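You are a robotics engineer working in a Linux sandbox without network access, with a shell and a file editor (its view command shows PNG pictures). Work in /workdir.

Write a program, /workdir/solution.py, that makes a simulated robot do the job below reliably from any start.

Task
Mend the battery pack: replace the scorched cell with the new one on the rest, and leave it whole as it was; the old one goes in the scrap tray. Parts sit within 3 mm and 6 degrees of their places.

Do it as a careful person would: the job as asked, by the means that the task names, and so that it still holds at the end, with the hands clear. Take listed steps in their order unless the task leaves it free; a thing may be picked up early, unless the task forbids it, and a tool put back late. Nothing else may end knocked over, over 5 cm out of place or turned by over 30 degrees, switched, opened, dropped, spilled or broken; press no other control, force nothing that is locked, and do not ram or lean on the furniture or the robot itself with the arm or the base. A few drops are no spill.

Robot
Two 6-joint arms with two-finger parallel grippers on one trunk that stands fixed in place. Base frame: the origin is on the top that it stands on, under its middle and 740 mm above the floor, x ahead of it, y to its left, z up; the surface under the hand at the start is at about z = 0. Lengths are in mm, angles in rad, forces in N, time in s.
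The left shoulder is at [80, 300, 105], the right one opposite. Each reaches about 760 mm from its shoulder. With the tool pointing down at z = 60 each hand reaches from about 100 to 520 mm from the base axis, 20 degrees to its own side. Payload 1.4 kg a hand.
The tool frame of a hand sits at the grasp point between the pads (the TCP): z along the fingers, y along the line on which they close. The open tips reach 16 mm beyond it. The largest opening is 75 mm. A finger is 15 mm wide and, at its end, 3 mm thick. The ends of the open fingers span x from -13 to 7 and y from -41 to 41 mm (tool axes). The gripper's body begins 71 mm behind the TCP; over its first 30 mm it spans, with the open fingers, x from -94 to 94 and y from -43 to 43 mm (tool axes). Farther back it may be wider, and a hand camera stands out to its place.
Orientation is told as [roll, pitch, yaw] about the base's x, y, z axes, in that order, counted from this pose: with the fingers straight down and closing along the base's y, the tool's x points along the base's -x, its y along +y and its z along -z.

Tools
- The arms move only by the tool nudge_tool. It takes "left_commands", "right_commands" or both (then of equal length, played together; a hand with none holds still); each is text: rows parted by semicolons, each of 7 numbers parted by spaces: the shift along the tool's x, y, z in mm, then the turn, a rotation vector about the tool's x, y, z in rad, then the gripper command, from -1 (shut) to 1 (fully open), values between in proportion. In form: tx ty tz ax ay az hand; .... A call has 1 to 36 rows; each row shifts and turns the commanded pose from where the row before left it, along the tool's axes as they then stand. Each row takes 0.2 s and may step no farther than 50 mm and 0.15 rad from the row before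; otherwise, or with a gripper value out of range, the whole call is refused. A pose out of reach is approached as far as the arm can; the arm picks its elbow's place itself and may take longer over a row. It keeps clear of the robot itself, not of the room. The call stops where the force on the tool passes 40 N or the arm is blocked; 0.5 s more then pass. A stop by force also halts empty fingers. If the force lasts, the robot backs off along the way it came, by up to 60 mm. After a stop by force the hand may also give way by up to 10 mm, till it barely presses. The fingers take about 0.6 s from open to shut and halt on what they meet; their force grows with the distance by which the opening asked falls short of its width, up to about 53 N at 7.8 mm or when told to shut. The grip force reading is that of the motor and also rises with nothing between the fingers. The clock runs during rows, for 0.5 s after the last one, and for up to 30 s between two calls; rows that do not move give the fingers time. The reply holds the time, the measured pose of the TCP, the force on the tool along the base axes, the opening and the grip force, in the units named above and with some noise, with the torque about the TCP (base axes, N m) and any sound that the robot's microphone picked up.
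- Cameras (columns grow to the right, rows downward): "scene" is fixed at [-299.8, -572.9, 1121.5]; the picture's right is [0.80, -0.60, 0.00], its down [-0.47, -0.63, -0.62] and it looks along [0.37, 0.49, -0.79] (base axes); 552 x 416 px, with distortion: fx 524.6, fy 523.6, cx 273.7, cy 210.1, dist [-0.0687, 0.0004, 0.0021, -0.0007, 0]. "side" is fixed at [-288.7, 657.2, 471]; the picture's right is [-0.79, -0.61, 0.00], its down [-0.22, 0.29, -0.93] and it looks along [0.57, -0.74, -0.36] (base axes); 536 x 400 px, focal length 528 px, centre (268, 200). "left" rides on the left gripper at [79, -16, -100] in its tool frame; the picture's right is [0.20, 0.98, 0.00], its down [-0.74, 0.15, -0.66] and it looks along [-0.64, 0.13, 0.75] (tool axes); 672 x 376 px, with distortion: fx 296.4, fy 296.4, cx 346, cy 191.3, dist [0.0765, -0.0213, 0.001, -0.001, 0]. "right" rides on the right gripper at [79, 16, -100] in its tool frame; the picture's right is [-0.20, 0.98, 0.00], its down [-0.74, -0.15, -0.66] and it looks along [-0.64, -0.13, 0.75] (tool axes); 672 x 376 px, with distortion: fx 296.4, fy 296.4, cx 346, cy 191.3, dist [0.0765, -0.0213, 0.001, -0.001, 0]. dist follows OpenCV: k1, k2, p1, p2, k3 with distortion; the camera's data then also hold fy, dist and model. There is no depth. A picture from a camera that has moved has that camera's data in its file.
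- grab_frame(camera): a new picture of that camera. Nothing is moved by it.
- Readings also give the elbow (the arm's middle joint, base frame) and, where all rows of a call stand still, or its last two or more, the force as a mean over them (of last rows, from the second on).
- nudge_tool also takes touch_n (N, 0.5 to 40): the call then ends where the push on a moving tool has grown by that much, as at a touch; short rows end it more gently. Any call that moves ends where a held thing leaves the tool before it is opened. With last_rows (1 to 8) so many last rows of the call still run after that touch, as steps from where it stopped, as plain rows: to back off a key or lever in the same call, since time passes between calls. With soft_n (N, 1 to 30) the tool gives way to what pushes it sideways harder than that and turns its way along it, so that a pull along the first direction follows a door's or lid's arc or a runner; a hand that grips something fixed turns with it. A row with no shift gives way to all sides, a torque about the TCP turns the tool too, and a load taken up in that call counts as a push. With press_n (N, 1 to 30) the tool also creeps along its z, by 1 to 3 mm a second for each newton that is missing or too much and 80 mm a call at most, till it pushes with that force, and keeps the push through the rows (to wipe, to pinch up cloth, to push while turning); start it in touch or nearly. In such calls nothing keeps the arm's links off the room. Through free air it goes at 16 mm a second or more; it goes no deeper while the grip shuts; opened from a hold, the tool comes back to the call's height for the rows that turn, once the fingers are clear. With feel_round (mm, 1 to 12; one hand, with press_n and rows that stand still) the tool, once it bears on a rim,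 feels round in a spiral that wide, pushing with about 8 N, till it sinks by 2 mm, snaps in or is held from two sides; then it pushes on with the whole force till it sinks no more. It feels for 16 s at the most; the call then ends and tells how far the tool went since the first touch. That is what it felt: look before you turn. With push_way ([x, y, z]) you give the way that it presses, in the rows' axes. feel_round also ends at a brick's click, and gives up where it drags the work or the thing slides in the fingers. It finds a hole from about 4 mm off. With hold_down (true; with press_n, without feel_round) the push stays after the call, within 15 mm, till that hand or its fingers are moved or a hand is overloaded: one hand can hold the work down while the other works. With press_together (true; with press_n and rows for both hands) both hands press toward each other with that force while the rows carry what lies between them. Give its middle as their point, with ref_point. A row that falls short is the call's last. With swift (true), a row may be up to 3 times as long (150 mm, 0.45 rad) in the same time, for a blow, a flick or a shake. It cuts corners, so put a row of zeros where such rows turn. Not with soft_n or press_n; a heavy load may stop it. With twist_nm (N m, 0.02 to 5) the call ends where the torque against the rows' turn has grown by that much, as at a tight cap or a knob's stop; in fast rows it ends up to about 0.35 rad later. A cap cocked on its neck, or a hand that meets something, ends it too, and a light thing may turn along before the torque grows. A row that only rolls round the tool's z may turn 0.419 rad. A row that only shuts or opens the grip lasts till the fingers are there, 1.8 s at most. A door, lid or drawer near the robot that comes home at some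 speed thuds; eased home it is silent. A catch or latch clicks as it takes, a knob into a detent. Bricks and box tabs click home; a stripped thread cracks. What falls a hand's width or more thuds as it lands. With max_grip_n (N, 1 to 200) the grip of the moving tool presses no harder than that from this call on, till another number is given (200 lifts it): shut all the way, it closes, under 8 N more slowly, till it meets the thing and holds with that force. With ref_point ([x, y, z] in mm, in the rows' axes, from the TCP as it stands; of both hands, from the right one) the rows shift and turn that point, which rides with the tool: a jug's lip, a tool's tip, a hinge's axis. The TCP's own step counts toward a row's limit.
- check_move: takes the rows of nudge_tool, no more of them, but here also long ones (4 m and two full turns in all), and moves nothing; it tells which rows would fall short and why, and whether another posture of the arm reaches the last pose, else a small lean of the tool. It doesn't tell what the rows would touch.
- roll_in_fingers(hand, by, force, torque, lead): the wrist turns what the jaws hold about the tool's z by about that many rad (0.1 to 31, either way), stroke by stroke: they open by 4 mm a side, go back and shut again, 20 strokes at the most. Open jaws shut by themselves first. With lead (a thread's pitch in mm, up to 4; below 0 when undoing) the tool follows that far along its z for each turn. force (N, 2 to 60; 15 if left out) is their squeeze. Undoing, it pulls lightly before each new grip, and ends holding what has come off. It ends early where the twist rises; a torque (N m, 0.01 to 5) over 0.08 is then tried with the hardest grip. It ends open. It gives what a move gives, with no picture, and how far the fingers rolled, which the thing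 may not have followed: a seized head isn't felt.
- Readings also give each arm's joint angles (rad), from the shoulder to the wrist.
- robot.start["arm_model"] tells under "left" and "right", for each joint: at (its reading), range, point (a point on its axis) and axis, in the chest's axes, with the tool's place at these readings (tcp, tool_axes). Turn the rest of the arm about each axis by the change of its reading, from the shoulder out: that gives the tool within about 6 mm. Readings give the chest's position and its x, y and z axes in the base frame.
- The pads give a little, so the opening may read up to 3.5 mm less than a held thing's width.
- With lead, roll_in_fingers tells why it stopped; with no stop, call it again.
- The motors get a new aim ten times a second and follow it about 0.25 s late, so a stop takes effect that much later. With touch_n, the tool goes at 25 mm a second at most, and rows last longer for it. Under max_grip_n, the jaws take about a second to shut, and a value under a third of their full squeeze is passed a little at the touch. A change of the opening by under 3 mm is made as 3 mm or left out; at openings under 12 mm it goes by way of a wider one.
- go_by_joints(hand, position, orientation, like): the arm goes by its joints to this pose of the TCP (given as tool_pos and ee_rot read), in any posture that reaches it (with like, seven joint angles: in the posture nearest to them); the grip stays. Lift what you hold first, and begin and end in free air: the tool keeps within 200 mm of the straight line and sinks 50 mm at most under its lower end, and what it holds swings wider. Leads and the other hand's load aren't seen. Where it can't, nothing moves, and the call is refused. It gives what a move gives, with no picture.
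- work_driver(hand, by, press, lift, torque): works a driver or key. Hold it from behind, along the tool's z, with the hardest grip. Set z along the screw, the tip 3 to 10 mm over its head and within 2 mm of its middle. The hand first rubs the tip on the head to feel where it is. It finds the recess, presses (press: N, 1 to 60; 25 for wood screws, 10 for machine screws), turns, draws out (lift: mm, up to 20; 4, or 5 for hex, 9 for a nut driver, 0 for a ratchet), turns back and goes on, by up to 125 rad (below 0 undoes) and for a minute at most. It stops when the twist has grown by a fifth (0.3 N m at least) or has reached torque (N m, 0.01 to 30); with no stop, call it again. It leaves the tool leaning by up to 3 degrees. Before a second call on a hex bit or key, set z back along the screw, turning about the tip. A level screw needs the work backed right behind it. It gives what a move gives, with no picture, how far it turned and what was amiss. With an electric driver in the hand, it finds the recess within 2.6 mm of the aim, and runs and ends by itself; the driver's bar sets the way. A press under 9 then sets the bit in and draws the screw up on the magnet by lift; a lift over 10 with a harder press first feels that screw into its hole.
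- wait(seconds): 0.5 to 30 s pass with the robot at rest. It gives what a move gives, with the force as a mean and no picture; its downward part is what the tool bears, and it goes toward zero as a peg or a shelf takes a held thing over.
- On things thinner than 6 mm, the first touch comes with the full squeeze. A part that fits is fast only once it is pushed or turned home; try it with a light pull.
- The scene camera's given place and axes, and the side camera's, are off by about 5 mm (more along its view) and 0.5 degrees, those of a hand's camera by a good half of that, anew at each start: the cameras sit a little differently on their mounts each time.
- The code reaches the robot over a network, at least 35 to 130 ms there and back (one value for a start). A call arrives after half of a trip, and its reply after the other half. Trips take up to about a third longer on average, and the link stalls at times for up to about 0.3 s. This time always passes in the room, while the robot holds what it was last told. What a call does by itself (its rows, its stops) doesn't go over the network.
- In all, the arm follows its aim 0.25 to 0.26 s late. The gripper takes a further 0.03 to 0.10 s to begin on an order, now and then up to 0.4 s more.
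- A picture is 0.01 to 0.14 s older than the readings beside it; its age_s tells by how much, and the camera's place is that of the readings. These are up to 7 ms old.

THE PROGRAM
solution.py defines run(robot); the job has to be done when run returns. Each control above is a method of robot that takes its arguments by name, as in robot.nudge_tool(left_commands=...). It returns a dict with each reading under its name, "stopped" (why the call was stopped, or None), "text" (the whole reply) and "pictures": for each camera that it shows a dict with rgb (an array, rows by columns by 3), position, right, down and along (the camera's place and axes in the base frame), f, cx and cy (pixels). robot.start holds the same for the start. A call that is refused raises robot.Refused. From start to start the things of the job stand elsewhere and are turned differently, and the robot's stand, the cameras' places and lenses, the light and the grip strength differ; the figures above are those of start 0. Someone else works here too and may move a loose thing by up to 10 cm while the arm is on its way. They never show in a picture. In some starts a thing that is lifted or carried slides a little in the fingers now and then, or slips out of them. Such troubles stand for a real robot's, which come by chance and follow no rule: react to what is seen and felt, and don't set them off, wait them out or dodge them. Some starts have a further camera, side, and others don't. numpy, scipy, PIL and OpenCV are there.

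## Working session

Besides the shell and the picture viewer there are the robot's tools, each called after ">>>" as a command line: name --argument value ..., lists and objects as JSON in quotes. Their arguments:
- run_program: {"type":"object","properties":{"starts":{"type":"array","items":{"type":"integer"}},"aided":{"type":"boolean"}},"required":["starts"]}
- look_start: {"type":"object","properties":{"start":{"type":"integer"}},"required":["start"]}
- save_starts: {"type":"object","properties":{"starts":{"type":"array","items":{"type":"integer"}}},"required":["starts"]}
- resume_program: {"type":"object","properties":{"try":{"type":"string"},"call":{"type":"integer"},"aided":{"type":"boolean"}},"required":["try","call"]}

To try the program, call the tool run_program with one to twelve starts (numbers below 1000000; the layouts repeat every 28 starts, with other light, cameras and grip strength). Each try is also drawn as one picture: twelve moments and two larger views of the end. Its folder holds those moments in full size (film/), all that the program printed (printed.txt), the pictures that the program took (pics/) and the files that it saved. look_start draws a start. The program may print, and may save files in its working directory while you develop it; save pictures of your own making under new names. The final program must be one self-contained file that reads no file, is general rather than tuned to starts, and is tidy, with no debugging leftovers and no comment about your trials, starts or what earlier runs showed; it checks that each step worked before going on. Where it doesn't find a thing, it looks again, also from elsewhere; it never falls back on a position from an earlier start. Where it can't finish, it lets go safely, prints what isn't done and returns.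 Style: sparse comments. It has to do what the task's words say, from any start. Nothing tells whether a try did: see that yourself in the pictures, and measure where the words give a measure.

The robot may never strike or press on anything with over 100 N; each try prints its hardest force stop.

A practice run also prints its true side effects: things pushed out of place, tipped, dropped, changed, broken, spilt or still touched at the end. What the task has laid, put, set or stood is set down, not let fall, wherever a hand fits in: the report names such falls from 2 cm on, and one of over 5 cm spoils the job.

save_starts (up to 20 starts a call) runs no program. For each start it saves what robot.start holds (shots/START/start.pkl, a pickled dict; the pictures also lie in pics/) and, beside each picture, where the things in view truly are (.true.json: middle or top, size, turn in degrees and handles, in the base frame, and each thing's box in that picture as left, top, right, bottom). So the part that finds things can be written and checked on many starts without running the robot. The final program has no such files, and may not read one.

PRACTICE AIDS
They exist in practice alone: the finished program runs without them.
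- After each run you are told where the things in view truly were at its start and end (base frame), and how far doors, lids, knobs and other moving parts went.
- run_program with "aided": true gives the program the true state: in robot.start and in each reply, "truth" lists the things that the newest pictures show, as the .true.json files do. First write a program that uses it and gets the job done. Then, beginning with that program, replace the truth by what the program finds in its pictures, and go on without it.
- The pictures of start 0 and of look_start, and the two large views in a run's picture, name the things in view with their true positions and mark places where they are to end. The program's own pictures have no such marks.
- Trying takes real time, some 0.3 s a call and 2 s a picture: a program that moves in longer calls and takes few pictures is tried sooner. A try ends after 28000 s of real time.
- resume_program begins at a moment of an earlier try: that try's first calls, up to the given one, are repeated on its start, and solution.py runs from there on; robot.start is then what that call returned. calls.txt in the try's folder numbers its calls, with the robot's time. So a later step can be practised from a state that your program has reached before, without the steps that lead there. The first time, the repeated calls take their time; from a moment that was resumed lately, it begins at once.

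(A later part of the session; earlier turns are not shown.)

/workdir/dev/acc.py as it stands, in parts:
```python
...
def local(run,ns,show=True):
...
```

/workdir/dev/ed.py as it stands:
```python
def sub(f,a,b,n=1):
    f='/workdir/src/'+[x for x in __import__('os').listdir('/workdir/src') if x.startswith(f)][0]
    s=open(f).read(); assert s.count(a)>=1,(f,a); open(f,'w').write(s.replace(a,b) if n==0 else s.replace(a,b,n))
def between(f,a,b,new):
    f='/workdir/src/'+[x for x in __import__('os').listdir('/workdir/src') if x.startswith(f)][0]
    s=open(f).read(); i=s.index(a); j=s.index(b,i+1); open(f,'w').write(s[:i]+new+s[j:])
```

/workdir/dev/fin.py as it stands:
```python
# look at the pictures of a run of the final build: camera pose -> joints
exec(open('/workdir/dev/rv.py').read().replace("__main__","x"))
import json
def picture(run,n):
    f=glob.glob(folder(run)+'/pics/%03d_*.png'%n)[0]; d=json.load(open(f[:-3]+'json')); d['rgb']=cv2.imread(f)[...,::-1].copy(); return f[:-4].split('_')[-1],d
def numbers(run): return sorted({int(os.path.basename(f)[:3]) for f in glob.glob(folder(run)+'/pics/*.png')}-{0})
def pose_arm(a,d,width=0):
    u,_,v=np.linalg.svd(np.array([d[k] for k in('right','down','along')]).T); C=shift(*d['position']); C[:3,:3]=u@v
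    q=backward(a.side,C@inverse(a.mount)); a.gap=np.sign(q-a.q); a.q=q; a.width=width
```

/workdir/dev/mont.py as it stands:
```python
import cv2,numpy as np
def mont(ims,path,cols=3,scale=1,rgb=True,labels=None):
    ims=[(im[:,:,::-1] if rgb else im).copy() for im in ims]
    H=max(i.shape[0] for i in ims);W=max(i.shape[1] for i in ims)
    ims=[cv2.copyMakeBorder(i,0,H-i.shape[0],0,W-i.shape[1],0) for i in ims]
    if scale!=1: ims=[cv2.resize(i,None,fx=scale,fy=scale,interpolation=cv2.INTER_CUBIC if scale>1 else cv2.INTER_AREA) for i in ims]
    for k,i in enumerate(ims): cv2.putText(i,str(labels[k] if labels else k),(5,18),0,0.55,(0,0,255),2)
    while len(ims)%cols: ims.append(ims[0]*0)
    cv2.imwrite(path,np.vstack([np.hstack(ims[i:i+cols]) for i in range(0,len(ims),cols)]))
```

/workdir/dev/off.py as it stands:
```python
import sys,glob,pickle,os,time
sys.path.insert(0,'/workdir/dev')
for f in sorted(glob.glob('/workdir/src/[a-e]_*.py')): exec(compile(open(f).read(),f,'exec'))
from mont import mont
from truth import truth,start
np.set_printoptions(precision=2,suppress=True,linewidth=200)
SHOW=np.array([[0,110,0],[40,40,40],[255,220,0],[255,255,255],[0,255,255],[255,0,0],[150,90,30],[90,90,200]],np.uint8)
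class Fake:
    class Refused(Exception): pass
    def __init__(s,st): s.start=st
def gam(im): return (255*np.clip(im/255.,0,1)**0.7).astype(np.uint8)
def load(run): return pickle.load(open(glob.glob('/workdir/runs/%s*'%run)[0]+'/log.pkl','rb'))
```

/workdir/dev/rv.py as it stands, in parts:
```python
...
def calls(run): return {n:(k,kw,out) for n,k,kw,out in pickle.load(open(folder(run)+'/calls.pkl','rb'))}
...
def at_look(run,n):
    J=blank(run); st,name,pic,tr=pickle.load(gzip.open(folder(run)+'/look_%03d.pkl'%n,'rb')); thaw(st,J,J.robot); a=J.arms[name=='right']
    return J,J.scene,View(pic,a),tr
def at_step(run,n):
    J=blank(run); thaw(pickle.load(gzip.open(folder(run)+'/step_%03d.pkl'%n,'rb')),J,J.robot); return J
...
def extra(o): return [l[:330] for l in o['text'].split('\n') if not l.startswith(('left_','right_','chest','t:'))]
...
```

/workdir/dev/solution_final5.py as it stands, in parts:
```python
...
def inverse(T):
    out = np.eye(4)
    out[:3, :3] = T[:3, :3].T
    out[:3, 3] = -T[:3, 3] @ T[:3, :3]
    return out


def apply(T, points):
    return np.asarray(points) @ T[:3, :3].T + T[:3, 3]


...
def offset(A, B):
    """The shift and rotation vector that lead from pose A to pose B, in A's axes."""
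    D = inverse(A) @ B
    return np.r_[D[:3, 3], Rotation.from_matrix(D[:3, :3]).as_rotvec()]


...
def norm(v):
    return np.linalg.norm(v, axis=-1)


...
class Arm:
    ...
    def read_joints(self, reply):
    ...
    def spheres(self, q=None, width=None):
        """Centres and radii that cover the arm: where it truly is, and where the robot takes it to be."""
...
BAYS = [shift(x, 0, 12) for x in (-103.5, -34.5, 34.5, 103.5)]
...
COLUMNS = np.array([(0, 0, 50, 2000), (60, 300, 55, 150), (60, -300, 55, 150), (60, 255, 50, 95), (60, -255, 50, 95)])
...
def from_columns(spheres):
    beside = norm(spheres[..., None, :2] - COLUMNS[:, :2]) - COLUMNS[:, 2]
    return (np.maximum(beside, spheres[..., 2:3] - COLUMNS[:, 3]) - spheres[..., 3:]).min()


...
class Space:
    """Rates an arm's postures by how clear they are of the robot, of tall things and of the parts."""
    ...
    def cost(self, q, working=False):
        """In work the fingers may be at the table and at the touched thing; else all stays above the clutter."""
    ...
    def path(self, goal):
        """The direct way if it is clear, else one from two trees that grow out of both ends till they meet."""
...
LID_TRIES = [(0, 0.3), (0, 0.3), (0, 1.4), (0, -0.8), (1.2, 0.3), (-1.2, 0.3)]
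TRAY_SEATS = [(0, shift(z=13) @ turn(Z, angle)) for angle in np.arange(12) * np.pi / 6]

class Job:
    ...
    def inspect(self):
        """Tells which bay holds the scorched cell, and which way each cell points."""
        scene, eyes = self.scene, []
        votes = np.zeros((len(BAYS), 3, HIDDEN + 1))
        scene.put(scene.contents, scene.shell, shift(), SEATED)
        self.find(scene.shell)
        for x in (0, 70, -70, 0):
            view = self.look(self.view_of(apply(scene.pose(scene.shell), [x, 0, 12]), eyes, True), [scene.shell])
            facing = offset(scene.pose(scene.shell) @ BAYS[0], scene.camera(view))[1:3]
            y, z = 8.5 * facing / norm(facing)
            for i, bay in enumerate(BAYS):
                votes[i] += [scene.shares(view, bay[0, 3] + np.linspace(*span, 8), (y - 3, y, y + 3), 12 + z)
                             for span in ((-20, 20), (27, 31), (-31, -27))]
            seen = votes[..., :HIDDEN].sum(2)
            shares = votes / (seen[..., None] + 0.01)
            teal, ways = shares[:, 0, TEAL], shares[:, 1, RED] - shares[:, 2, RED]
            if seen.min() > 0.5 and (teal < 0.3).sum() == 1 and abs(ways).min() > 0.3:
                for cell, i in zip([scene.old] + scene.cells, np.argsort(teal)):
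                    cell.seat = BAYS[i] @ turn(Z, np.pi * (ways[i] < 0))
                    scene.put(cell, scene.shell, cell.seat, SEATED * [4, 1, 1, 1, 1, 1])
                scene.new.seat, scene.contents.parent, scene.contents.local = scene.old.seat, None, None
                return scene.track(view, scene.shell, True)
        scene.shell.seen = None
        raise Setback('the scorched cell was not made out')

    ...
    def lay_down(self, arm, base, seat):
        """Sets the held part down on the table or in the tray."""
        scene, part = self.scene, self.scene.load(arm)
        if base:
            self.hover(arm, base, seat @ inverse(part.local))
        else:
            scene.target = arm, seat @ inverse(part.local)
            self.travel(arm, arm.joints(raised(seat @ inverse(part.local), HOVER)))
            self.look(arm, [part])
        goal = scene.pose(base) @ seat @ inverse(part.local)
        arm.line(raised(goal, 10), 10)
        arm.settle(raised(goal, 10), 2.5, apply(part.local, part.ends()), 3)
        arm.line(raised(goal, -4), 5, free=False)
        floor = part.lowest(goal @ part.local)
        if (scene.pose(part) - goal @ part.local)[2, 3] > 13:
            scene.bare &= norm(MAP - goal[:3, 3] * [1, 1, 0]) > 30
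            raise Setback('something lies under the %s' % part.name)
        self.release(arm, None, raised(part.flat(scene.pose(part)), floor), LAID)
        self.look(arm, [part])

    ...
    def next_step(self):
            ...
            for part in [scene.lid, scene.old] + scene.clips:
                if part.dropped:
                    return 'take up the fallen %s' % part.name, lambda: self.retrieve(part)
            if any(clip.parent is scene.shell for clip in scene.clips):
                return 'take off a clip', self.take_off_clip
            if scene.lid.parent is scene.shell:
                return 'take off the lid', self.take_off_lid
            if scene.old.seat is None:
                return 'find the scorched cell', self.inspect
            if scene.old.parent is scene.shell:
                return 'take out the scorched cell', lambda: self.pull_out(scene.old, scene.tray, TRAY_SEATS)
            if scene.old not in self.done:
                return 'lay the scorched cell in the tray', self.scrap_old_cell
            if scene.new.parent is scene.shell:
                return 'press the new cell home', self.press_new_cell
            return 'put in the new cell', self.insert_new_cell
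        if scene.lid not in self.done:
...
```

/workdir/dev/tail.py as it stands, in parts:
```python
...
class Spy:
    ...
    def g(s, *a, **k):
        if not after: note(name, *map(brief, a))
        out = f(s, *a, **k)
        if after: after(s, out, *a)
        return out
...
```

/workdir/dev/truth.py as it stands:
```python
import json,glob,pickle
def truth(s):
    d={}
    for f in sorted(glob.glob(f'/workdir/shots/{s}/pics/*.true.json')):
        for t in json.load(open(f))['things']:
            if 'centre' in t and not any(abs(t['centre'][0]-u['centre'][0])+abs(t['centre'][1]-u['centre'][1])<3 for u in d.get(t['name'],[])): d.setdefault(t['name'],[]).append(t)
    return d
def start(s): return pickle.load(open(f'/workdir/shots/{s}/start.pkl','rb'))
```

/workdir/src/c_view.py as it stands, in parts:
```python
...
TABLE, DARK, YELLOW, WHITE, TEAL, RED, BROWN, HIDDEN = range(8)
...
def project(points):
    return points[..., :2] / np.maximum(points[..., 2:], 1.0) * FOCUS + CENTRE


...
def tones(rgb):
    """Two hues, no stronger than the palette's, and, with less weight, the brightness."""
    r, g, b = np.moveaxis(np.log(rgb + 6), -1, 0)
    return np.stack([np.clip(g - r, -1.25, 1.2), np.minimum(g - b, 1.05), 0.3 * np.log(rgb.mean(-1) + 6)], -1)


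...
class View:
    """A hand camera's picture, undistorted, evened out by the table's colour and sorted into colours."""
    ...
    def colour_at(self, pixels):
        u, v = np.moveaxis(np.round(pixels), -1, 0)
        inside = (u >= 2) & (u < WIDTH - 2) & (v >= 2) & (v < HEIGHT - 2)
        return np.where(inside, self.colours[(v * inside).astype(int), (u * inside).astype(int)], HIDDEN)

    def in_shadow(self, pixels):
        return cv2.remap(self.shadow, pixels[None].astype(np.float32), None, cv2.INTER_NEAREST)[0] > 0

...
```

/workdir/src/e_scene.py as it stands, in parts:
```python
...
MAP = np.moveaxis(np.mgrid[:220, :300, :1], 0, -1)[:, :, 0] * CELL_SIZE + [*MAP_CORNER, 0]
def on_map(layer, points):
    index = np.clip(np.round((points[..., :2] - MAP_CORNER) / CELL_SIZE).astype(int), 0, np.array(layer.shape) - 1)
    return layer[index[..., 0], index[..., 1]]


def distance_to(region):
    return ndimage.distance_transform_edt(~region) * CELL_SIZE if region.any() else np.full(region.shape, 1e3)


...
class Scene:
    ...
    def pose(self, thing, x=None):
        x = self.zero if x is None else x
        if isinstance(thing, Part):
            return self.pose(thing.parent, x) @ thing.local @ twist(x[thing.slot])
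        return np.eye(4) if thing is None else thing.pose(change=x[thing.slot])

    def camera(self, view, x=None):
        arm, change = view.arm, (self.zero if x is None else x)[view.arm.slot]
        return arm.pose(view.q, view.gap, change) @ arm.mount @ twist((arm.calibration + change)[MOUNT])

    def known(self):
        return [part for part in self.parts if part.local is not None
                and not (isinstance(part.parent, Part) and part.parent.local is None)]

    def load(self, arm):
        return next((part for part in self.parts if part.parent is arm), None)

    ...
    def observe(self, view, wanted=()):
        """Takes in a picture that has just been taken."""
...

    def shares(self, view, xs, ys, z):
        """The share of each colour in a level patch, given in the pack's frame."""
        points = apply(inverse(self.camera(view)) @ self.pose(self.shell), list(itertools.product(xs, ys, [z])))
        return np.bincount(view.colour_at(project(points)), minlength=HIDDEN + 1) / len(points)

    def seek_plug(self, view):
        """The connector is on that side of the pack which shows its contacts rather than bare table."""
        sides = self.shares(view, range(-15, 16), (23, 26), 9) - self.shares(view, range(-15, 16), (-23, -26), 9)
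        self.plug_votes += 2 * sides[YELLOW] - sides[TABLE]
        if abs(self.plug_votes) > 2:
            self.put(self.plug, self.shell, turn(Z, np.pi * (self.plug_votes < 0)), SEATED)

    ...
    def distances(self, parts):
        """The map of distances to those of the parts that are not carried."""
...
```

View /workdir/v/a.png

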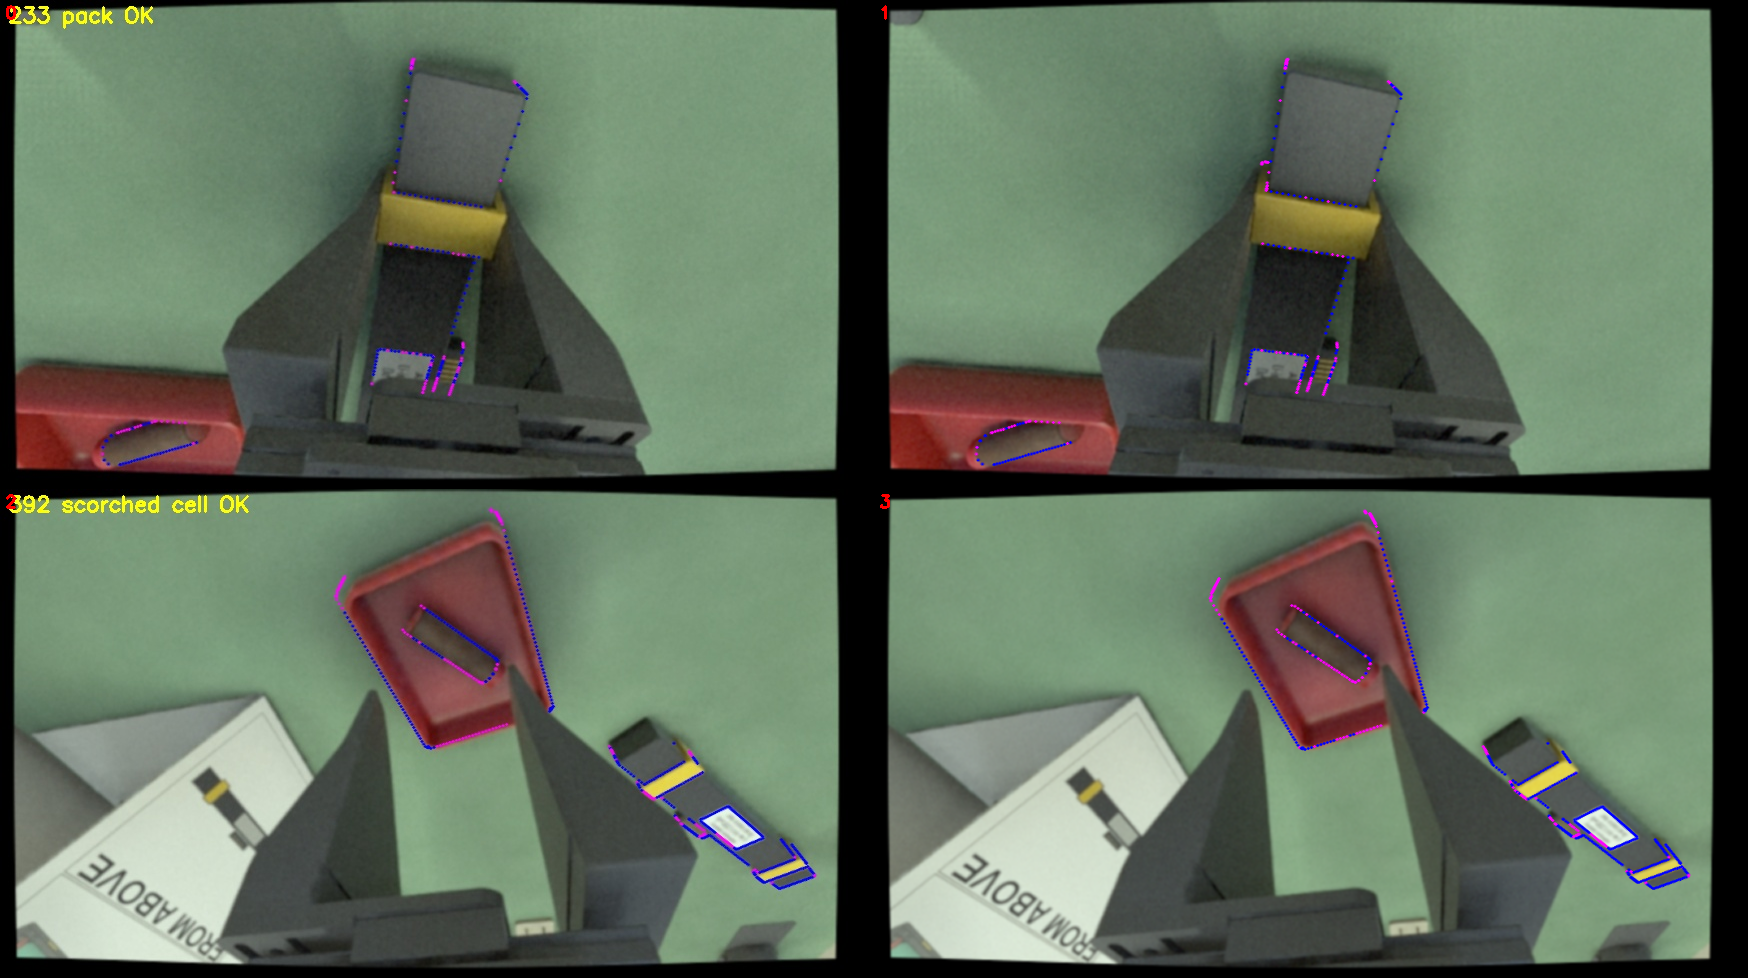

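```bash
cd /workdir && cat > /tmp/t.py <<'E'
exec(open('/workdir/dev/fin.py').read())
for n in [83,92,102,111,120,129,138,153]:
    J=at_step('056_start3033',63); S=J.scene; a=J.arms[0]; c=S.load(a); base=c.local.copy()
    name,d=picture('055_start3033',n); pose_arm(a,d,a.width)
    v=View(d,a); S.observe(v,[c]); e=offset(base,c.local)
    print(n,c.seen is v,e[:3],np.degrees(e[3:]))
E
python3 /tmp/t.py; cat > dev/ins.py <<'E'
exec(open('/workdir/dev/rv.py').read().replace("__main__","x"))
import re
for d in sorted(glob.glob('/workdir/runs/0[345]*/notes.txt')):
    run=d.split('/')[-2]; L=open(d).read().split('\n'); on=False; ns=[]; end=None
    if int(run[:3])<35: continue
    for l in L:
        if 'STEP' in l:
            if on and ns: end=int(l.split()[0]); break
            on='find the scorched' in l
        elif on and ' look ' in l: ns.append(int(l.split()[0]))
    if not ns: continue
    try:
        E=at_step(run,end).scene
        if E.old.seat is None: print(run,'none'); continue
        bad=int(np.argmin([abs(b[0,3]-E.old.seat[0,3]) for b in BAYS])); dirs=[int(round(c.seat[0,0])) for c in [E.old]+E.cells]
        J,S,v,tr=at_look(run,ns[0]); S.observe(v,[S.shell])
    except Exception as e: print(run,'err',e); continue
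    facing = offset(S.pose(S.shell) @ BAYS[0], S.camera(v))[1:3]; y, z = 8.5 * facing / norm(facing); G=np.full((4,3),np.nan)
    for i,bay in enumerate(BAYS):
        for j,span in enumerate(((-20, 20), (27, 31), (-31, -27))):
            pts=project(apply(inverse(S.camera(v))@S.pose(S.shell),list(itertools.product(bay[0,3]+np.linspace(*span,8),(y-3,y,y+3),[12+z]))))
            ok=v.colour_at(pts)!=HIDDEN
            if ok.mean()>.5: u=np.round(pts[ok]).astype(int); G[i,j]=tones(v.rgb[u[:,1],u[:,0]])[:,0].mean()
    o=np.arange(4)!=bad; w=(G[:,2]-G[:,1])*dirs[0]
    print(run,len(ns),bad,dirs,'mid bad %.2f good'%G[bad,0],G[o,0],'way bad %.2f good'%w[bad],w[o])
E
python3 dev/ins.py
```

```text
83 True [  0.25  -1.1  -17.79] [-3.22 -1.63 -0.4 ]
92 True [  0.41  -1.07 -17.59] [-3.01 -1.42 -0.47]
102 True [  0.59  -1.   -17.26] [-2.6 -1.1 -0.5]
111 True [  0.73  -0.93 -17.15] [-2.69 -0.82 -0.47]
120 True [  0.18  -1.02 -17.5 ] [-2.67 -0.88 -0.24]
129 True [  0.53  -0.9  -17.1 ] [-2.5  -0.26 -0.34]
138 True [  0.32  -0.92 -16.8 ] [-2.05  1.12 -0.37]
153 True [  0.25  -0.84 -17.15] [-2.02  0.46 -0.78]
035_start10 none
035_start11 1 2 [1, 1, 1, 1] mid bad -0.19 good [1.03 1.13 1.11] way bad 0.91 good [1.83 1.97 2.12]
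035_start12 2 2 [1, 1, 1, 1] mid bad -0.27 good [1.05 1.13 1.19] way bad 0.70 good [2.16 2.16 1.77]
035_start13 1 2 [1, 1, 1, 1] mid bad -0.23 good [1.14 1.08 1.18] way bad 0.86 good [2.18 2.18 2.13]
035_start21 1 2 [1, 1, 1, 1] mid bad -0.20 good [1.09 1.13 1.14] way bad 0.89 good [2.11 2.13 2.11]
035_start6 1 1 [-1, -1, -1, -1] mid bad -0.21 good [0.88 0.84 0.97] way bad 0.80 good [1.79 1.7  1.86]
035_start7 2 2 [1, 1, 1, 1] mid bad -0.23 good [1.02 1.01 1.1 ] way bad 0.72 good [2.13 1.91 1.63]
036_start10 1 1 [-1, -1, -1, -1] mid bad -0.20 good [1.19 1.08 1.08] way bad 0.74 good [2.03 1.98 2.11]
036_start14 1 2 [1, 1, 1, 1] mid bad -0.20 good [1.16 1.09 1.03] way bad 0.83 good [2.28 2.19 1.96]
036_start15 1 2 [1, 1, 1, 1] mid bad -0.19 good [1.1  1.14 1.14] way bad 0.86 good [2.03 2.17 2.01]
036_start16 1 1 [-1, -1, -1, -1] mid bad -0.23 good [1.16 1.1  1.01] way bad 0.72 good [1.75 2.02 2.02]
036_start17 1 1 [-1, -1, -1, -1] mid bad -0.18 good [1.01 1.02 1.13] way bad 0.99 good [2.11 2.   1.99]
036_start18 1 2 [1, 1, 1, 1] mid bad -0.20 good [1.05 1.08 1.16] way bad 0.72 good [2.02 2.06 1.83]
036_start19 1 2 [1, 1, 1, 1] mid bad -0.24 good [1.2  1.15 0.93] way bad 0.90 good [2.16 2.14 1.9 ]
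036_start5 2 1 [-1, -1, -1, -1] mid bad -0.20 good [1.02 1.09 1.14] way bad 0.88 good [2.05  nan  nan]
037_start19 1 1 [-1, -1, -1, -1] mid bad -0.24 good [0.93 1.13 1.19] way bad 0.91 good [1.92 2.17 2.16]
037_start20 2 1 [-1, -1, -1, -1] mid bad -0.24 good [0.87 0.99 0.89] way bad 0.73 good [1.32 1.94 1.93]
037_start22 1 1 [-1, -1, -1, -1] mid bad -0.18 good [1.03 1.12 1.15] way bad 0.96 good [2.17 2.01 2.02]
037_start23 1 2 [1, 1, 1, 1] mid bad -0.21 good [1.01 1.06 1.13] way bad 0.70 good [1.98 1.98 1.78]
037_start24 2 2 [1, 1, 1, 1] mid bad -0.20 good [1.05 1.08 1.12] way bad 0.65 good [2.03 1.98 1.61]
037_start25 1 2 [1, 1, 1, 1] mid bad -0.18 good [1.09 1.09 1.03] way bad 0.95 good [1.92 1.93 2.04]
037_start26 1 2 [1, 1, 1, 1] mid bad -0.19 good [1.02 1.06 1.09] way bad 0.87 good [1.94 1.97 2.11]
037_start27 2 2 [1, 1, 1, 1] mid bad -0.22 good [0.99 1.08 1.13] way bad nan good [1.97 1.9  1.54]
038_start1008 1 2 [1, 1, 1, 1] mid bad -0.24 good [1.05 1.11 1.19] way bad 0.71 good [2.13 2.1  1.71]
038_start1009 none
038_start1010 1 2 [1, 1, 1, 1] mid bad -0.21 good [1.18 1.15 1.02] way bad 1.01 good [2.11 2.04 2.13]
038_start1028 1 1 [-1, -1, -1, -1] mid bad -0.22 good [0.89 0.88 0.94] way bad 0.81 good [1.91 1.81 1.82]
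038_start1031 1 2 [1, 1, 1, 1] mid bad -0.19 good [1.05 1.   1.02] way bad 0.93 good [1.95 1.9  2.01]
038_start23 1 2 [1, 1, 1, 1] mid bad -0.19 good [1.   0.92 1.05] way bad 0.84 good [1.82 1.83 2.03]
039_start1009 1 2 [1, 1, 1, 1] mid bad -0.22 good [1.03 1.1  1.19] way bad 0.73 good [2.02 2.   1.78]
039_start1011 1 2 [1, 1, 1, 1] mid bad -0.22 good [0.97 1.01 1.03] way bad 0.71 good [1.81 1.99 1.79]
039_start1012 1 1 [-1, -1, -1, -1] mid bad -0.19 good [1.06 1.11 1.04] way bad 0.88 good [2.11 1.92 1.77]
041_start2019 1 2 [1, 1, 1, 1] mid bad -0.18 good [1.05 0.97 1.07] way bad 0.69 good [2.19 1.93 1.64]
041_start2022 1 2 [1, 1, 1, 1] mid bad -0.20 good [1.18 1.17 1.02] way bad 0.99 good [2.18 2.17 2.13]
041_start2026 2 1 [-1, -1, -1, -1] mid bad -0.15 good [1.16 0.75 0.69] way bad 0.55 good [1.97 1.67 1.49]
043_start2027 1 1 [-1, -1, -1, -1] mid bad -0.17 good [1.12 1.09 1.09] way bad 0.88 good [2.03 1.95 1.99]
043_start2028 1 1 [-1, -1, -1, -1] mid bad -0.21 good [1.07 1.14 1.11] way bad 0.93 good [2.16 1.87 1.94]
043_start2032 1 2 [1, 1, 1, 1] mid bad -0.24 good [1.07 1.12 1.19] way bad 0.73 good [2.11 2.11 1.83]
043_start2035 1 1 [-1, -1, -1, -1] mid bad -0.23 good [0.97 1.17 1.2 ] way bad 0.92 good [1.98 2.26 2.29]
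043_start2037 1 2 [1, 1, 1, 1] mid bad -0.23 good [1.09 1.13 1.01] way bad 0.99 good [2.   2.04 2.1 ]
047_start2060 1 1 [-1, -1, -1, -1] mid bad -0.23 good [1.16 1.13 1.11] way bad 0.73 good [1.75 2.13 2.12]
047_start2063 1 2 [1, 1, 1, 1] mid bad -0.23 good [1.19 1.2  0.94] way bad 0.94 good [2.19 2.25 2.03]
047_start2091 1 2 [1, 1, 1, 1] mid bad -0.22 good [1.16 1.19 0.97] way bad 0.93 good [2.07 2.09 2.02]
053_start3007 1 1 [-1, -1, -1, -1] mid bad -0.14 good [0.9  1.01 1.12] way bad 0.83 good [1.56 1.95 2.01]
053_start3011 1 1 [-1, -1, -1, -1] mid bad -0.18 good [1.03 1.14 1.08] way bad 0.95 good [2.09 2.05 1.93]
053_start3014 1 2 [1, 1, 1, 1] mid bad -0.18 good [1.05 1.   1.01] way bad 0.88 good [1.95 1.89 1.95]
053_start3016 1 2 [1, 1, 1, 1] mid bad -0.23 good [0.94 1.08 1.17] way bad 0.73 good [1.9  1.93 1.88]
053_start3017 1 2 [1, 1, 1, 1] mid bad -0.19 good [1.09 0.87 1.17] way bad 0.80 good [2.13 1.94 2.06]
053_start3021 2 2 [1, 1, 1, 1] mid bad -0.22 good [0.95 0.97 1.11] way bad nan good [ nan 1.84  nan]
054_start3007 1 1 [-1, -1, -1, -1] mid bad -0.15 good [0.87 1.03 1.13] way bad 0.81 good [1.54 1.99 2.05]
054_start3014 1 1 [-1, -1, -1, -1] mid bad -0.18 good [1.03 1.02 1.06] way bad 0.93 good [1.96 1.88 1.99]
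054_start3021 2 1 [-1, -1, -1, -1] mid bad -0.23 good [1.11 0.97 0.97] way bad nan good [ nan 1.87  nan]
056_start3027 4 2 [1, 1, 1, 1] mid bad -0.19 good [0.99 0.97 1.12] way bad 0.61 good [1.49 1.98 1.79]
056_start3029 1 1 [-1, -1, -1, -1] mid bad -0.21 good [1.19 1.05 1.11] way bad 0.80 good [1.95 2.02 2.23]
056_start3031 1 2 [1, 1, 1, 1] mid bad -0.24 good [1.08 1.05 1.2 ] way bad 0.78 good [2.23 2.08 1.89]
056_start3033 1 1 [-1, -1, -1, -1] mid bad -0.18 good [1.12 1.02 1.06] way bad 0.90 good [1.99 1.92 2.04]
```

```bash
cd /workdir && python3 - <<'E'
exec(open('/workdir/dev/ed.py').read())
sub('c','''    def in_shadow(self, pixels):''','''    def greenness(self, pixels):
        """The share of the pixels that is in view, and how much more green than red it is, times that share."""
        u, v = np.round(pixels[self.colour_at(pixels) != HIDDEN]).astype(int).T
        return np.array([len(u), tones(self.rgb[v, u])[:, 0].sum()]) / len(pixels)

    def in_shadow(self, pixels):''')
between('e','    def shares(self, view','        if abs(self.plug_votes) > 2:','''    def patch(self, view, xs, ys, z):
        """The pixels of a level patch, given in the pack's frame."""
        return project(apply(inverse(self.camera(view)) @ self.pose(self.shell), list(itertools.product(xs, ys, [z]))))

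    def seek_plug(self, view):
        """The connector is on that side of the pack which shows its contacts rather than bare table."""
        for side in -1, 1:
            colours = view.colour_at(self.patch(view, range(-15, 16), (23 * side, 26 * side), 9))
            self.plug_votes += side * np.mean(2 * (colours == YELLOW) - (colours == TABLE))
''')
sub('g','votes = np.zeros((len(BAYS), 3, HIDDEN + 1))','sums = np.zeros((len(BAYS), 3, 2))')
between('g','                votes[i] +=','                    cell.seat = BAYS','''                sums[i] += [view.greenness(scene.patch(view, bay[0, 3] + xs, (y - 3, y, y + 3), 12 + z)) for xs in SPANS]
            middles, fronts, backs = (sums[..., 1] / (sums[..., 0] + 0.01)).T
            ways = backs - fronts
            if sums[..., 0].min() > 0.5 and (middles < 0.3).sum() == 1 and abs(ways).min() > 0.25:
                for cell, i in zip([scene.old] + scene.cells, np.argsort(middles)):
''')
sub('g','''TRAY_SEATS =''','''CELL_SPANS = np.linspace((-20, 27, -31), (20, 31, -27), 8).T
TRAY_SEATS =''')
sub('g','''                sums[i] += [view.greenness(scene.patch(view, bay[0, 3] + xs, (y - 3, y, y + 3), 12 + z)) for xs in SPANS]
''','''                sums[i] += [view.greenness(scene.patch(view, bay[0, 3] + span, (y - 3, y, y + 3), 12 + z))
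                            for span in CELL_SPANS]
''')
sub('g','''        if (scene.pose(part) - goal @ part.local)[2, 3] > 13:
''','''        # A part that could not be seen in the fingers may hang lower than thought.
        if (scene.pose(part) - goal @ part.local)[2, 3] > 13 + (0 if part.seen else 5 * min(self.misses, 2)):
''')
E
cat dev/p2.py; cat dev/lay.py | head -30
```

```text
import os
# kinematic dry run of the task logic
exec(open('/workdir/dev/p1.py').read().split("if __name__")[0].replace("exec(open('/workdir/dev/off.py').read().replace('[a-e]_','[a-f]_'))","exec(open('/workdir/dev/off.py').read().replace('[a-e]_','[a-g]_'))"))
import traceback
ROWS=[0]; LOG=[]
def follow(s,path,pace=30,free=True):
    P=[s.pose(q)[:3,3] for q in [s.q]+list(path)]; ROWS[0]+=norm(np.diff(P,axis=0)).sum()/pace+6; s.q=path[-1].copy(); s.force=0; s.width=s.held_width or s.opening
Arm.follow=follow
Arm.send=lambda s,*a,**k:None
Arm.settle=lambda s,*a,**k:True
def dip(s,d,rows=3): s.q=s.q+np.eye(6)[1]*d/-jacobian(s.side,s.q)[2,1]
Arm.dip=dip
def push(s,f,q=None,rows=3):
    s.force=f
    if f<-33 and not s.weight_ or f>15: LOG.append('%.0fN'%(np.sign(f)*35*s.pushing(s.q,np.sign(f)*35)[1]))
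    if f>14: s.q=s.joints(raised(s.pose(),25))
    if f<-20: s.sounds='snap'
Arm.push=push; Arm.weight_=0
h0=Job.hold_down
def hd(s,arm,part,hold,o):
    if not o: LOG.append('press%s%s'%(arm.name[0],ang(part.local@hold)))
    LOG.append('@%.0f'%apply(part.local@hold,[0,0,12])[0]); h0(s,arm,part,hold,o)
Job.hold_down=hd
def grip(s,o): s.opening=o; s.width=o or s.expect; s.held_width=0 if o else s.width
Arm.grip=grip
Arm.reset_aim=lambda s:setattr(s,'in_step',True)
g0=Job.close_on
def grasp(s,arm,part,g,o): arm.expect=part.width(g)-1; LOG.append('%s:%s%s'%(part.name[:3],arm.name[0],ang(g).replace(',+0)',')').replace(',-0)',')'))); g0(s,arm,part,g,o)
Job.close_on=grasp
l0=Job.lay_down
def lay(s,arm,base,seat): T=s.scene.pose(base)@seat; LOG.append('>%.0f,%.0f|%.0f'%(*T[:2,3],np.degrees(heading(T)))); l0(s,arm,base,seat)
Job.lay_down=lay
def look(s,arm,wanted=()):
    for p in wanted: s.scene.root(p).seen=p.seen=1
    return 1
Job.look=look
def inspect(s):
    S=s.scene; s.view_of(S.pose(S.shell)[:3,3],[]); order=list(RNG.permutation(4)); f=np.pi*RNG.integers(2)
    for c,i in zip([S.old]+S.cells,order): c.seat=BAYS[i]@turn(Z,f); S.put(c,S.shell,c.seat,SEATED)
    S.new.seat=S.old.seat
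Job.inspect=inspect
Job.survey=lambda s,*a:None
p0=Space.path
def path(s,goal):
    t=time.time(); p=p0(s,goal); w=max(s.cost(q) for q in p)
    if time.time()-t>.5 or w>2.5: LOG.append('[path %.1fs %.1f]'%(time.time()-t,w))
    return p
Space.path=path
c0=Job.close_lid
def cl(s):
    if os.environ.get('DUMP'):
        scene,lid=s.scene,s.scene.lid; arm,seat=s.fetch(lid,scene.shell,[(0,lid.seat)]); sp=Space(scene,arm,arm.width,alone=True)
        for x in (0,-40,40):
          print(x,[(y,round(sp.work(scene.pose(scene.shell)@shift(x,y)@seat@inverse(lid.local)),1),round(sp.cost(arm.joints(raised(scene.pose(scene.shell)@shift(x,y)@seat@inverse(lid.local),35))),1)) for y in (-70,-45,-25,0,25,45,70)])
        raise SystemExit
    c0(s)
Job.close_lid=cl
i0=Setback.__init__
def si(s,*a):
    LOG.append("\n!%s %s\n"%(a[0],[f.name+":%d"%f.lineno for f in traceback.extract_stack()[-6:-1]])); i0(s,*a)
Setback.__init__=si
for s in eval(sys.argv[1]):
    RNG=np.random.default_rng(s+(int(sys.argv[2]) if len(sys.argv)>2 else 0)); S=fake(s); J=Job(Fake(start(s))); J.scene,J.arms=S,S.arms; LOG.clear(); ROWS[0]=0; t=time.time()
    for p in S.parts: p.seen=1
    J.survey=lambda *a:None; J.robot.start.setdefault('pictures',None)
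    try: J.run()
    except Exception: print(traceback.format_exc()[-700:])
    print(s,'%.0fs cpu, %.0fs moving'%(time.time()-t,ROWS[0]*.2),' '.join(LOG))
import sys; sys.path.insert(0,'/workdir/dev')
from truth import *
import numpy as np, cv2
from mont import mont
ims=[]
for s in range(28):
    d=truth(s); im=np.full((250,330,3),255,np.uint8)
    px=lambda p:(int(165-p[1]/4),int(215-p[0]/4))
    for c in ((0,0),(60,300),(60,-300)): cv2.circle(im,px(c),13,(150,150,150),-1)
    for n,ts in d.items():
        for t in ts:
            a=np.radians(t['yaw']); sz=t['size']; R=np.array([[np.cos(a),-np.sin(a)],[np.sin(a),np.cos(a)]])
            P=np.array([(-1,-1),(1,-1),(1,1),(-1,1)])*sz[:2]/2@R.T+t['centre'][:2]
            col={'battery lid':(0,0,0),'lid clip':(220,170,0),'cell':(0,170,120),'scrap tray':(220,0,0),'leaflet':(0,0,255),'rest':(200,0,200)}.get(n,(170,170,170))
            cv2.polylines(im,[np.int32([px(p) for p in P])],True,col,1)
    cv2.putText(im,str(s),(4,20),0,.7,(0,0,0),2); cv2.rectangle(im,(0,0),(329,249),(0,0,0)); ims.append(im)
mont(ims,'/workdir/v/a.png',6,.8)
print(truth(1)['battery lid'])
```

```bash
cd /workdir && sed -n 1,30p dev/p1.py | cut -c1-220; cat > dev/walls.py <<'E'
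exec(open('/workdir/dev/rv.py').read().replace("__main__","x"))
def states():
    out={}
    for d in sorted(glob.glob('/workdir/runs/0[2345]*/notes.txt')):
        run=d.split('/')[-2]; st=sorted(glob.glob(os.path.dirname(d)+'/step_*.pkl'))
        if st and int(st[0][-7:-4])<30 and int(st[0][-7:-4])>15: out[int(run.split('start')[1])%28]=(run,int(st[0][-7:-4]))
    return out
if __name__=='__main__':
    ims=[]
    for k,(run,n) in sorted(states().items()):
        try: S=at_step(run,n).scene
        except Exception as e: print(k,run,e); continue
        hull=np.zeros(MAP.shape[:2],np.uint8); cv2.fillConvexPoly(hull,cv2.convexHull(cv2.findNonZero(np.uint8(S.ever_bare))),1)
        im=np.zeros(MAP.shape[:2]+(3,),np.uint8); im[S.ever_bare]=(70,120,70); im[S.from_tall<0]=(250,250,250); im[(S.from_tall<0)&(hull==0)]=(90,90,255); im[S.distances(S.known())<=0]=(200,50,50)
        im=im[::-1,::-1].copy()
        for c in COLUMNS: cv2.circle(im,(int((750-c[1])/5),int((950-c[0])/5)),int(c[2]/5),(255,255,0),1)
        cv2.putText(im,str(k),(4,215),0,.6,(255,0,255),2); ims.append(im)
    mont(ims,'/workdir/v/a.png',6,1); print(len(ims))
E
python3 dev/walls.py
```

```text
# offline reach test from the truth
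exec(open('/workdir/dev/off.py').read().replace('[a-e]_','[a-f]_'))
def flat(t,z=0): return shift(t['centre'][0],t['centre'][1],z)@turn(Z,np.radians(t['yaw']))
def fake(s):
    R=Fake(start(s)); arms=[Arm(R,'left',1),Arm(R,'right',-1)]; arms[0].other,arms[1].other=arms[::-1]
    for a in arms: a.q=mirrored(a,HOME)
    S=Scene(arms); t=truth(s)
    S.put(S.shell,None,flat(t['battery lid'][0]),SEATED); S.put(S.tray,None,flat(t['scrap tray'][0]),SEATED); S.put(S.new,None,flat(t['cell'][0],t['cell'][0]['centre'][2]),SEATED)
    tall=norm(MAP)<60
    for l in t.get('leaflet',[]):
        p=apply(inverse(flat(l)),MAP); tall|=(abs(p[...,0])<215)&(p[...,1]>-100)&(p[...,1]<400)
    S.from_tall=distance_to(tall)-distance_to(~tall); S.bare=~tall&(MAP[...,0]>0)&(MAP[...,0]<700)&(abs(MAP[...,1])<480)
    for a in (1,-1): S.bare&=norm(MAP-[60,300*a,0])>120
    for r in t.get('rest',[]): p=apply(inverse(flat(r)),MAP); S.bare&=~((abs(p[...,0])<45)&(abs(p[...,1])<30))
    return S
def ang(T): 
    z=T[:3,2]; return '(%+.0f,%+.0f)'%(np.degrees(np.arctan2(-z[0],-z[2])),np.degrees(np.arcsin(z[1])))
if __name__=='__main__':
  for s in eval(sys.argv[1]):
    S=fake(s); t0=time.time(); out=[]
    def pull(part,spots):
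        r=cheapest(plan_pull(S,part,a,spots,lambda a,l:0) for a in S.arms)
        if len(r)==1: return 'NONE'
        c,a,g,l,h=r; return '%.1f %s%s d%.0f%s'%(c,a.name[0],ang(g),abs((h@shift(-2,0,16))[0,3]-part.local[0,3]),ang(h))
    for c in S.clips: out.append(pull(c,[(-85,85,25)]))
    for c in S.clips:
        out.append('%.1f'%min(plan_place(S,a,c,l,S.shell,[(0,c.seat)])[0] for a in S.arms for g,l in grasps(c)))
    for c in S.clips: c.local=c.parent=None
    out.append('lid %.1f'%plan_pick(S,S.lid,S.pose(S.lid),lambda a,l:0)[0]); S.lid.local=S.lid.parent=None
    print(s,' | '.join(out),'%.1fs'%(time.time()-t0)); out=[]
28
```

View /workdir/v/a.png

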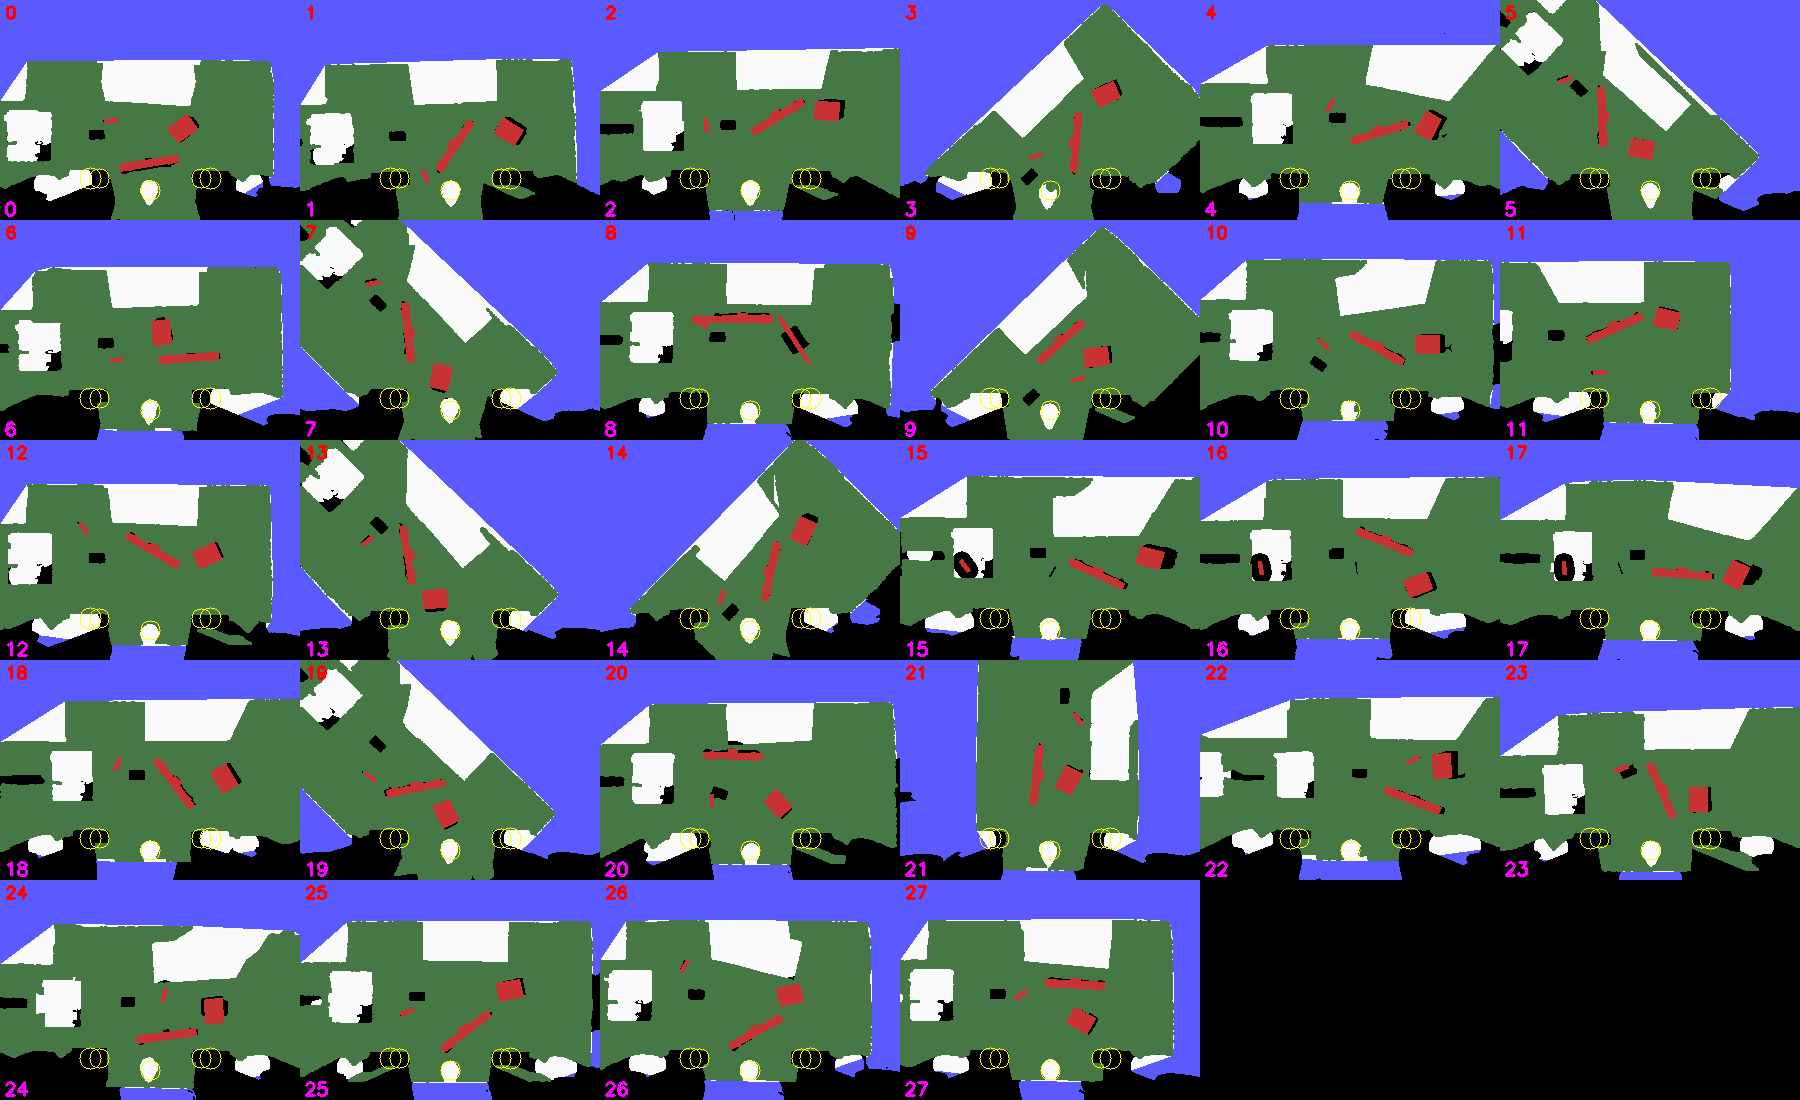

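```bash
cd /workdir && cat > /tmp/t.py <<'E'
exec(open('/workdir/dev/rv.py').read().replace("__main__","x"))
def beyond(S):
    hull=np.zeros(MAP.shape[:2],np.uint8); cv2.fillConvexPoly(hull,cv2.convexHull(cv2.findNonZero(np.uint8(S.ever_bare))),1)
    w=(S.from_tall<0)&(hull==0); return distance_to(w)-distance_to(~w)
def show(S,a,q,tag):
    B=a.spheres(q,40)[0]; g=on_map(beyond(S),B[:,:3])-B[:,3]; t=on_map(S.from_tall,B[:,:3])-B[:,3]; i=g[:-3].argmin(); j=t[:-3].argmin()
    sp=Space(S,a,40,alone=True)
    print(tag,'q',q,'wall gap %.0f'%g[i],i,B[i].round(),'tall gap %.0f'%t[j],j,B[j].round(),'cost %.1f'%sp.cost(q,True),'cols %.0f'%from_columns(B[None,:-3])); print('   limbs',B[-10:-3,:3].round().tolist())
J=at_step('056_start3033',63); S=J.scene; a=J.arms[0]
for r in [-1.391, -0.478, 0.0, 2.29, 0.841, 1.698, 0.66],[-0.176, -0.36, 0.0, 1.937, 1.307, 1.51, -0.524]:
    show(S,a,np.array([-r[0], r[1], r[3] - np.pi / 2, r[4], (r[5] - np.pi / 2), -r[6]]),'3033')
for run,st,ns,side in ('053_start3017',22,(82,258,260),1),('043_start2037',22,(253,),1):
    J=at_step(run,st); C=calls(run); a=J.arms[side]
    for n in ns: show(J.scene,a,a.read_joints(C[n][2]),run+' %d'%n); print('   ',extra(C[n][2])[-3:])
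E
python3 /tmp/t.py
```

```text
3033 q [ 1.39 -0.48  0.72  0.84  0.13 -0.66] wall gap -2 29 [101. 527. 285.  48.] tall gap -64 34 [ 48. 258. 374.  42.] cost 1.1 cols 62
   limbs [[101.0, 527.0, 285.0], [89.0, 469.0, 351.0], [77.0, 404.0, 349.0], [67.0, 356.0, 361.0], [58.0, 308.0, 372.0], [48.0, 258.0, 374.0], [38.0, 204.0, 336.0]]
3033 q [ 0.18 -0.36  0.37  1.31 -0.06  0.52] wall gap -13 29 [293. 338. 341.  48.] tall gap -87 34 [ 33. 295. 398.  42.] cost 0.8 cols 85
   limbs [[293.0, 338.0, 341.0], [250.0, 331.0, 418.0], [181.0, 320.0, 409.0], [131.0, 312.0, 409.0], [82.0, 303.0, 408.0], [33.0, 295.0, 398.0], [-11.0, 288.0, 348.0]]
053_start3017 82 q [-0.49 -0.31  0.69  1.38  0.4   0.85] wall gap 2 29 [ 255. -400.  237.   48.] tall gap -63 34 [  61. -296.  389.   42.] cost 0.8 cols 38
   limbs [[255.0, -400.0, 237.0], [248.0, -397.0, 324.0], [187.0, -365.0, 343.0], [146.0, -342.0, 362.0], [105.0, -320.0, 380.0], [61.0, -296.0, 389.0], [8.0, -268.0, 359.0]]
    ['the right forearm leant on something, up to 15 N', 'stops so far: 1', 'stopped in row 25 (right hand): the arm was blocked; the commanded pose is now the measured one']
053_start3017 258 q [-0.51 -0.45  0.78  1.11  0.23  1.8 ] wall gap 2 29 [ 247. -402.  250.   48.] tall gap -52 34 [  30. -279.  378.   42.] cost 0.7 cols 63
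   limbs [[247.0, -402.0, 250.0], [216.0, -385.0, 331.0], [156.0, -351.0, 340.0], [115.0, -327.0, 356.0], [74.0, -304.0, 372.0], [30.0, -279.0, 378.0], [-21.0, -250.0, 345.0]]
    ["right joints allow a turn about the tool's z of: [0.175, -4.189]", 'the right forearm leant on something, up to 11 N', 'stops so far: 1']
053_start3017 260 q [-0.45 -0.37  0.96  0.88  0.23  1.91] wall gap 12 29 [ 256. -391.  192.   48.] tall gap -62 34 [  52. -292.  371.   42.] cost 0.6 cols 59
   limbs [[256.0, -391.0, 192.0], [226.0, -378.0, 274.0], [169.0, -350.0, 296.0], [132.0, -331.0, 324.0], [94.0, -313.0, 351.0], [52.0, -292.0, 371.0], [-7.0, -264.0, 354.0]]
    ["right joints allow a turn about the tool's z of: [0.0, -4.363]", 'the right forearm leant on something, up to 10 N', 'stops so far: 1']
043_start2037 253 q [ 0.11 -0.47 -0.54  1.45  0.01  0.01] wall gap -16 35 [ -33. -308.  346.   48.] tall gap -73 30 [  54. -297.  607.   52.] cost 0.6 cols 148
   limbs [[141.0, -287.0, 591.0], [54.0, -297.0, 607.0], [21.0, -301.0, 543.0], [-6.0, -304.0, 501.0], [-33.0, -307.0, 459.0], [-51.0, -310.0, 411.0], [-33.0, -308.0, 346.0]]
    ["right joints allow a turn about the tool's z of: [2.618, -1.92]", 'the right forearm leant on something, up to 16 N']
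```

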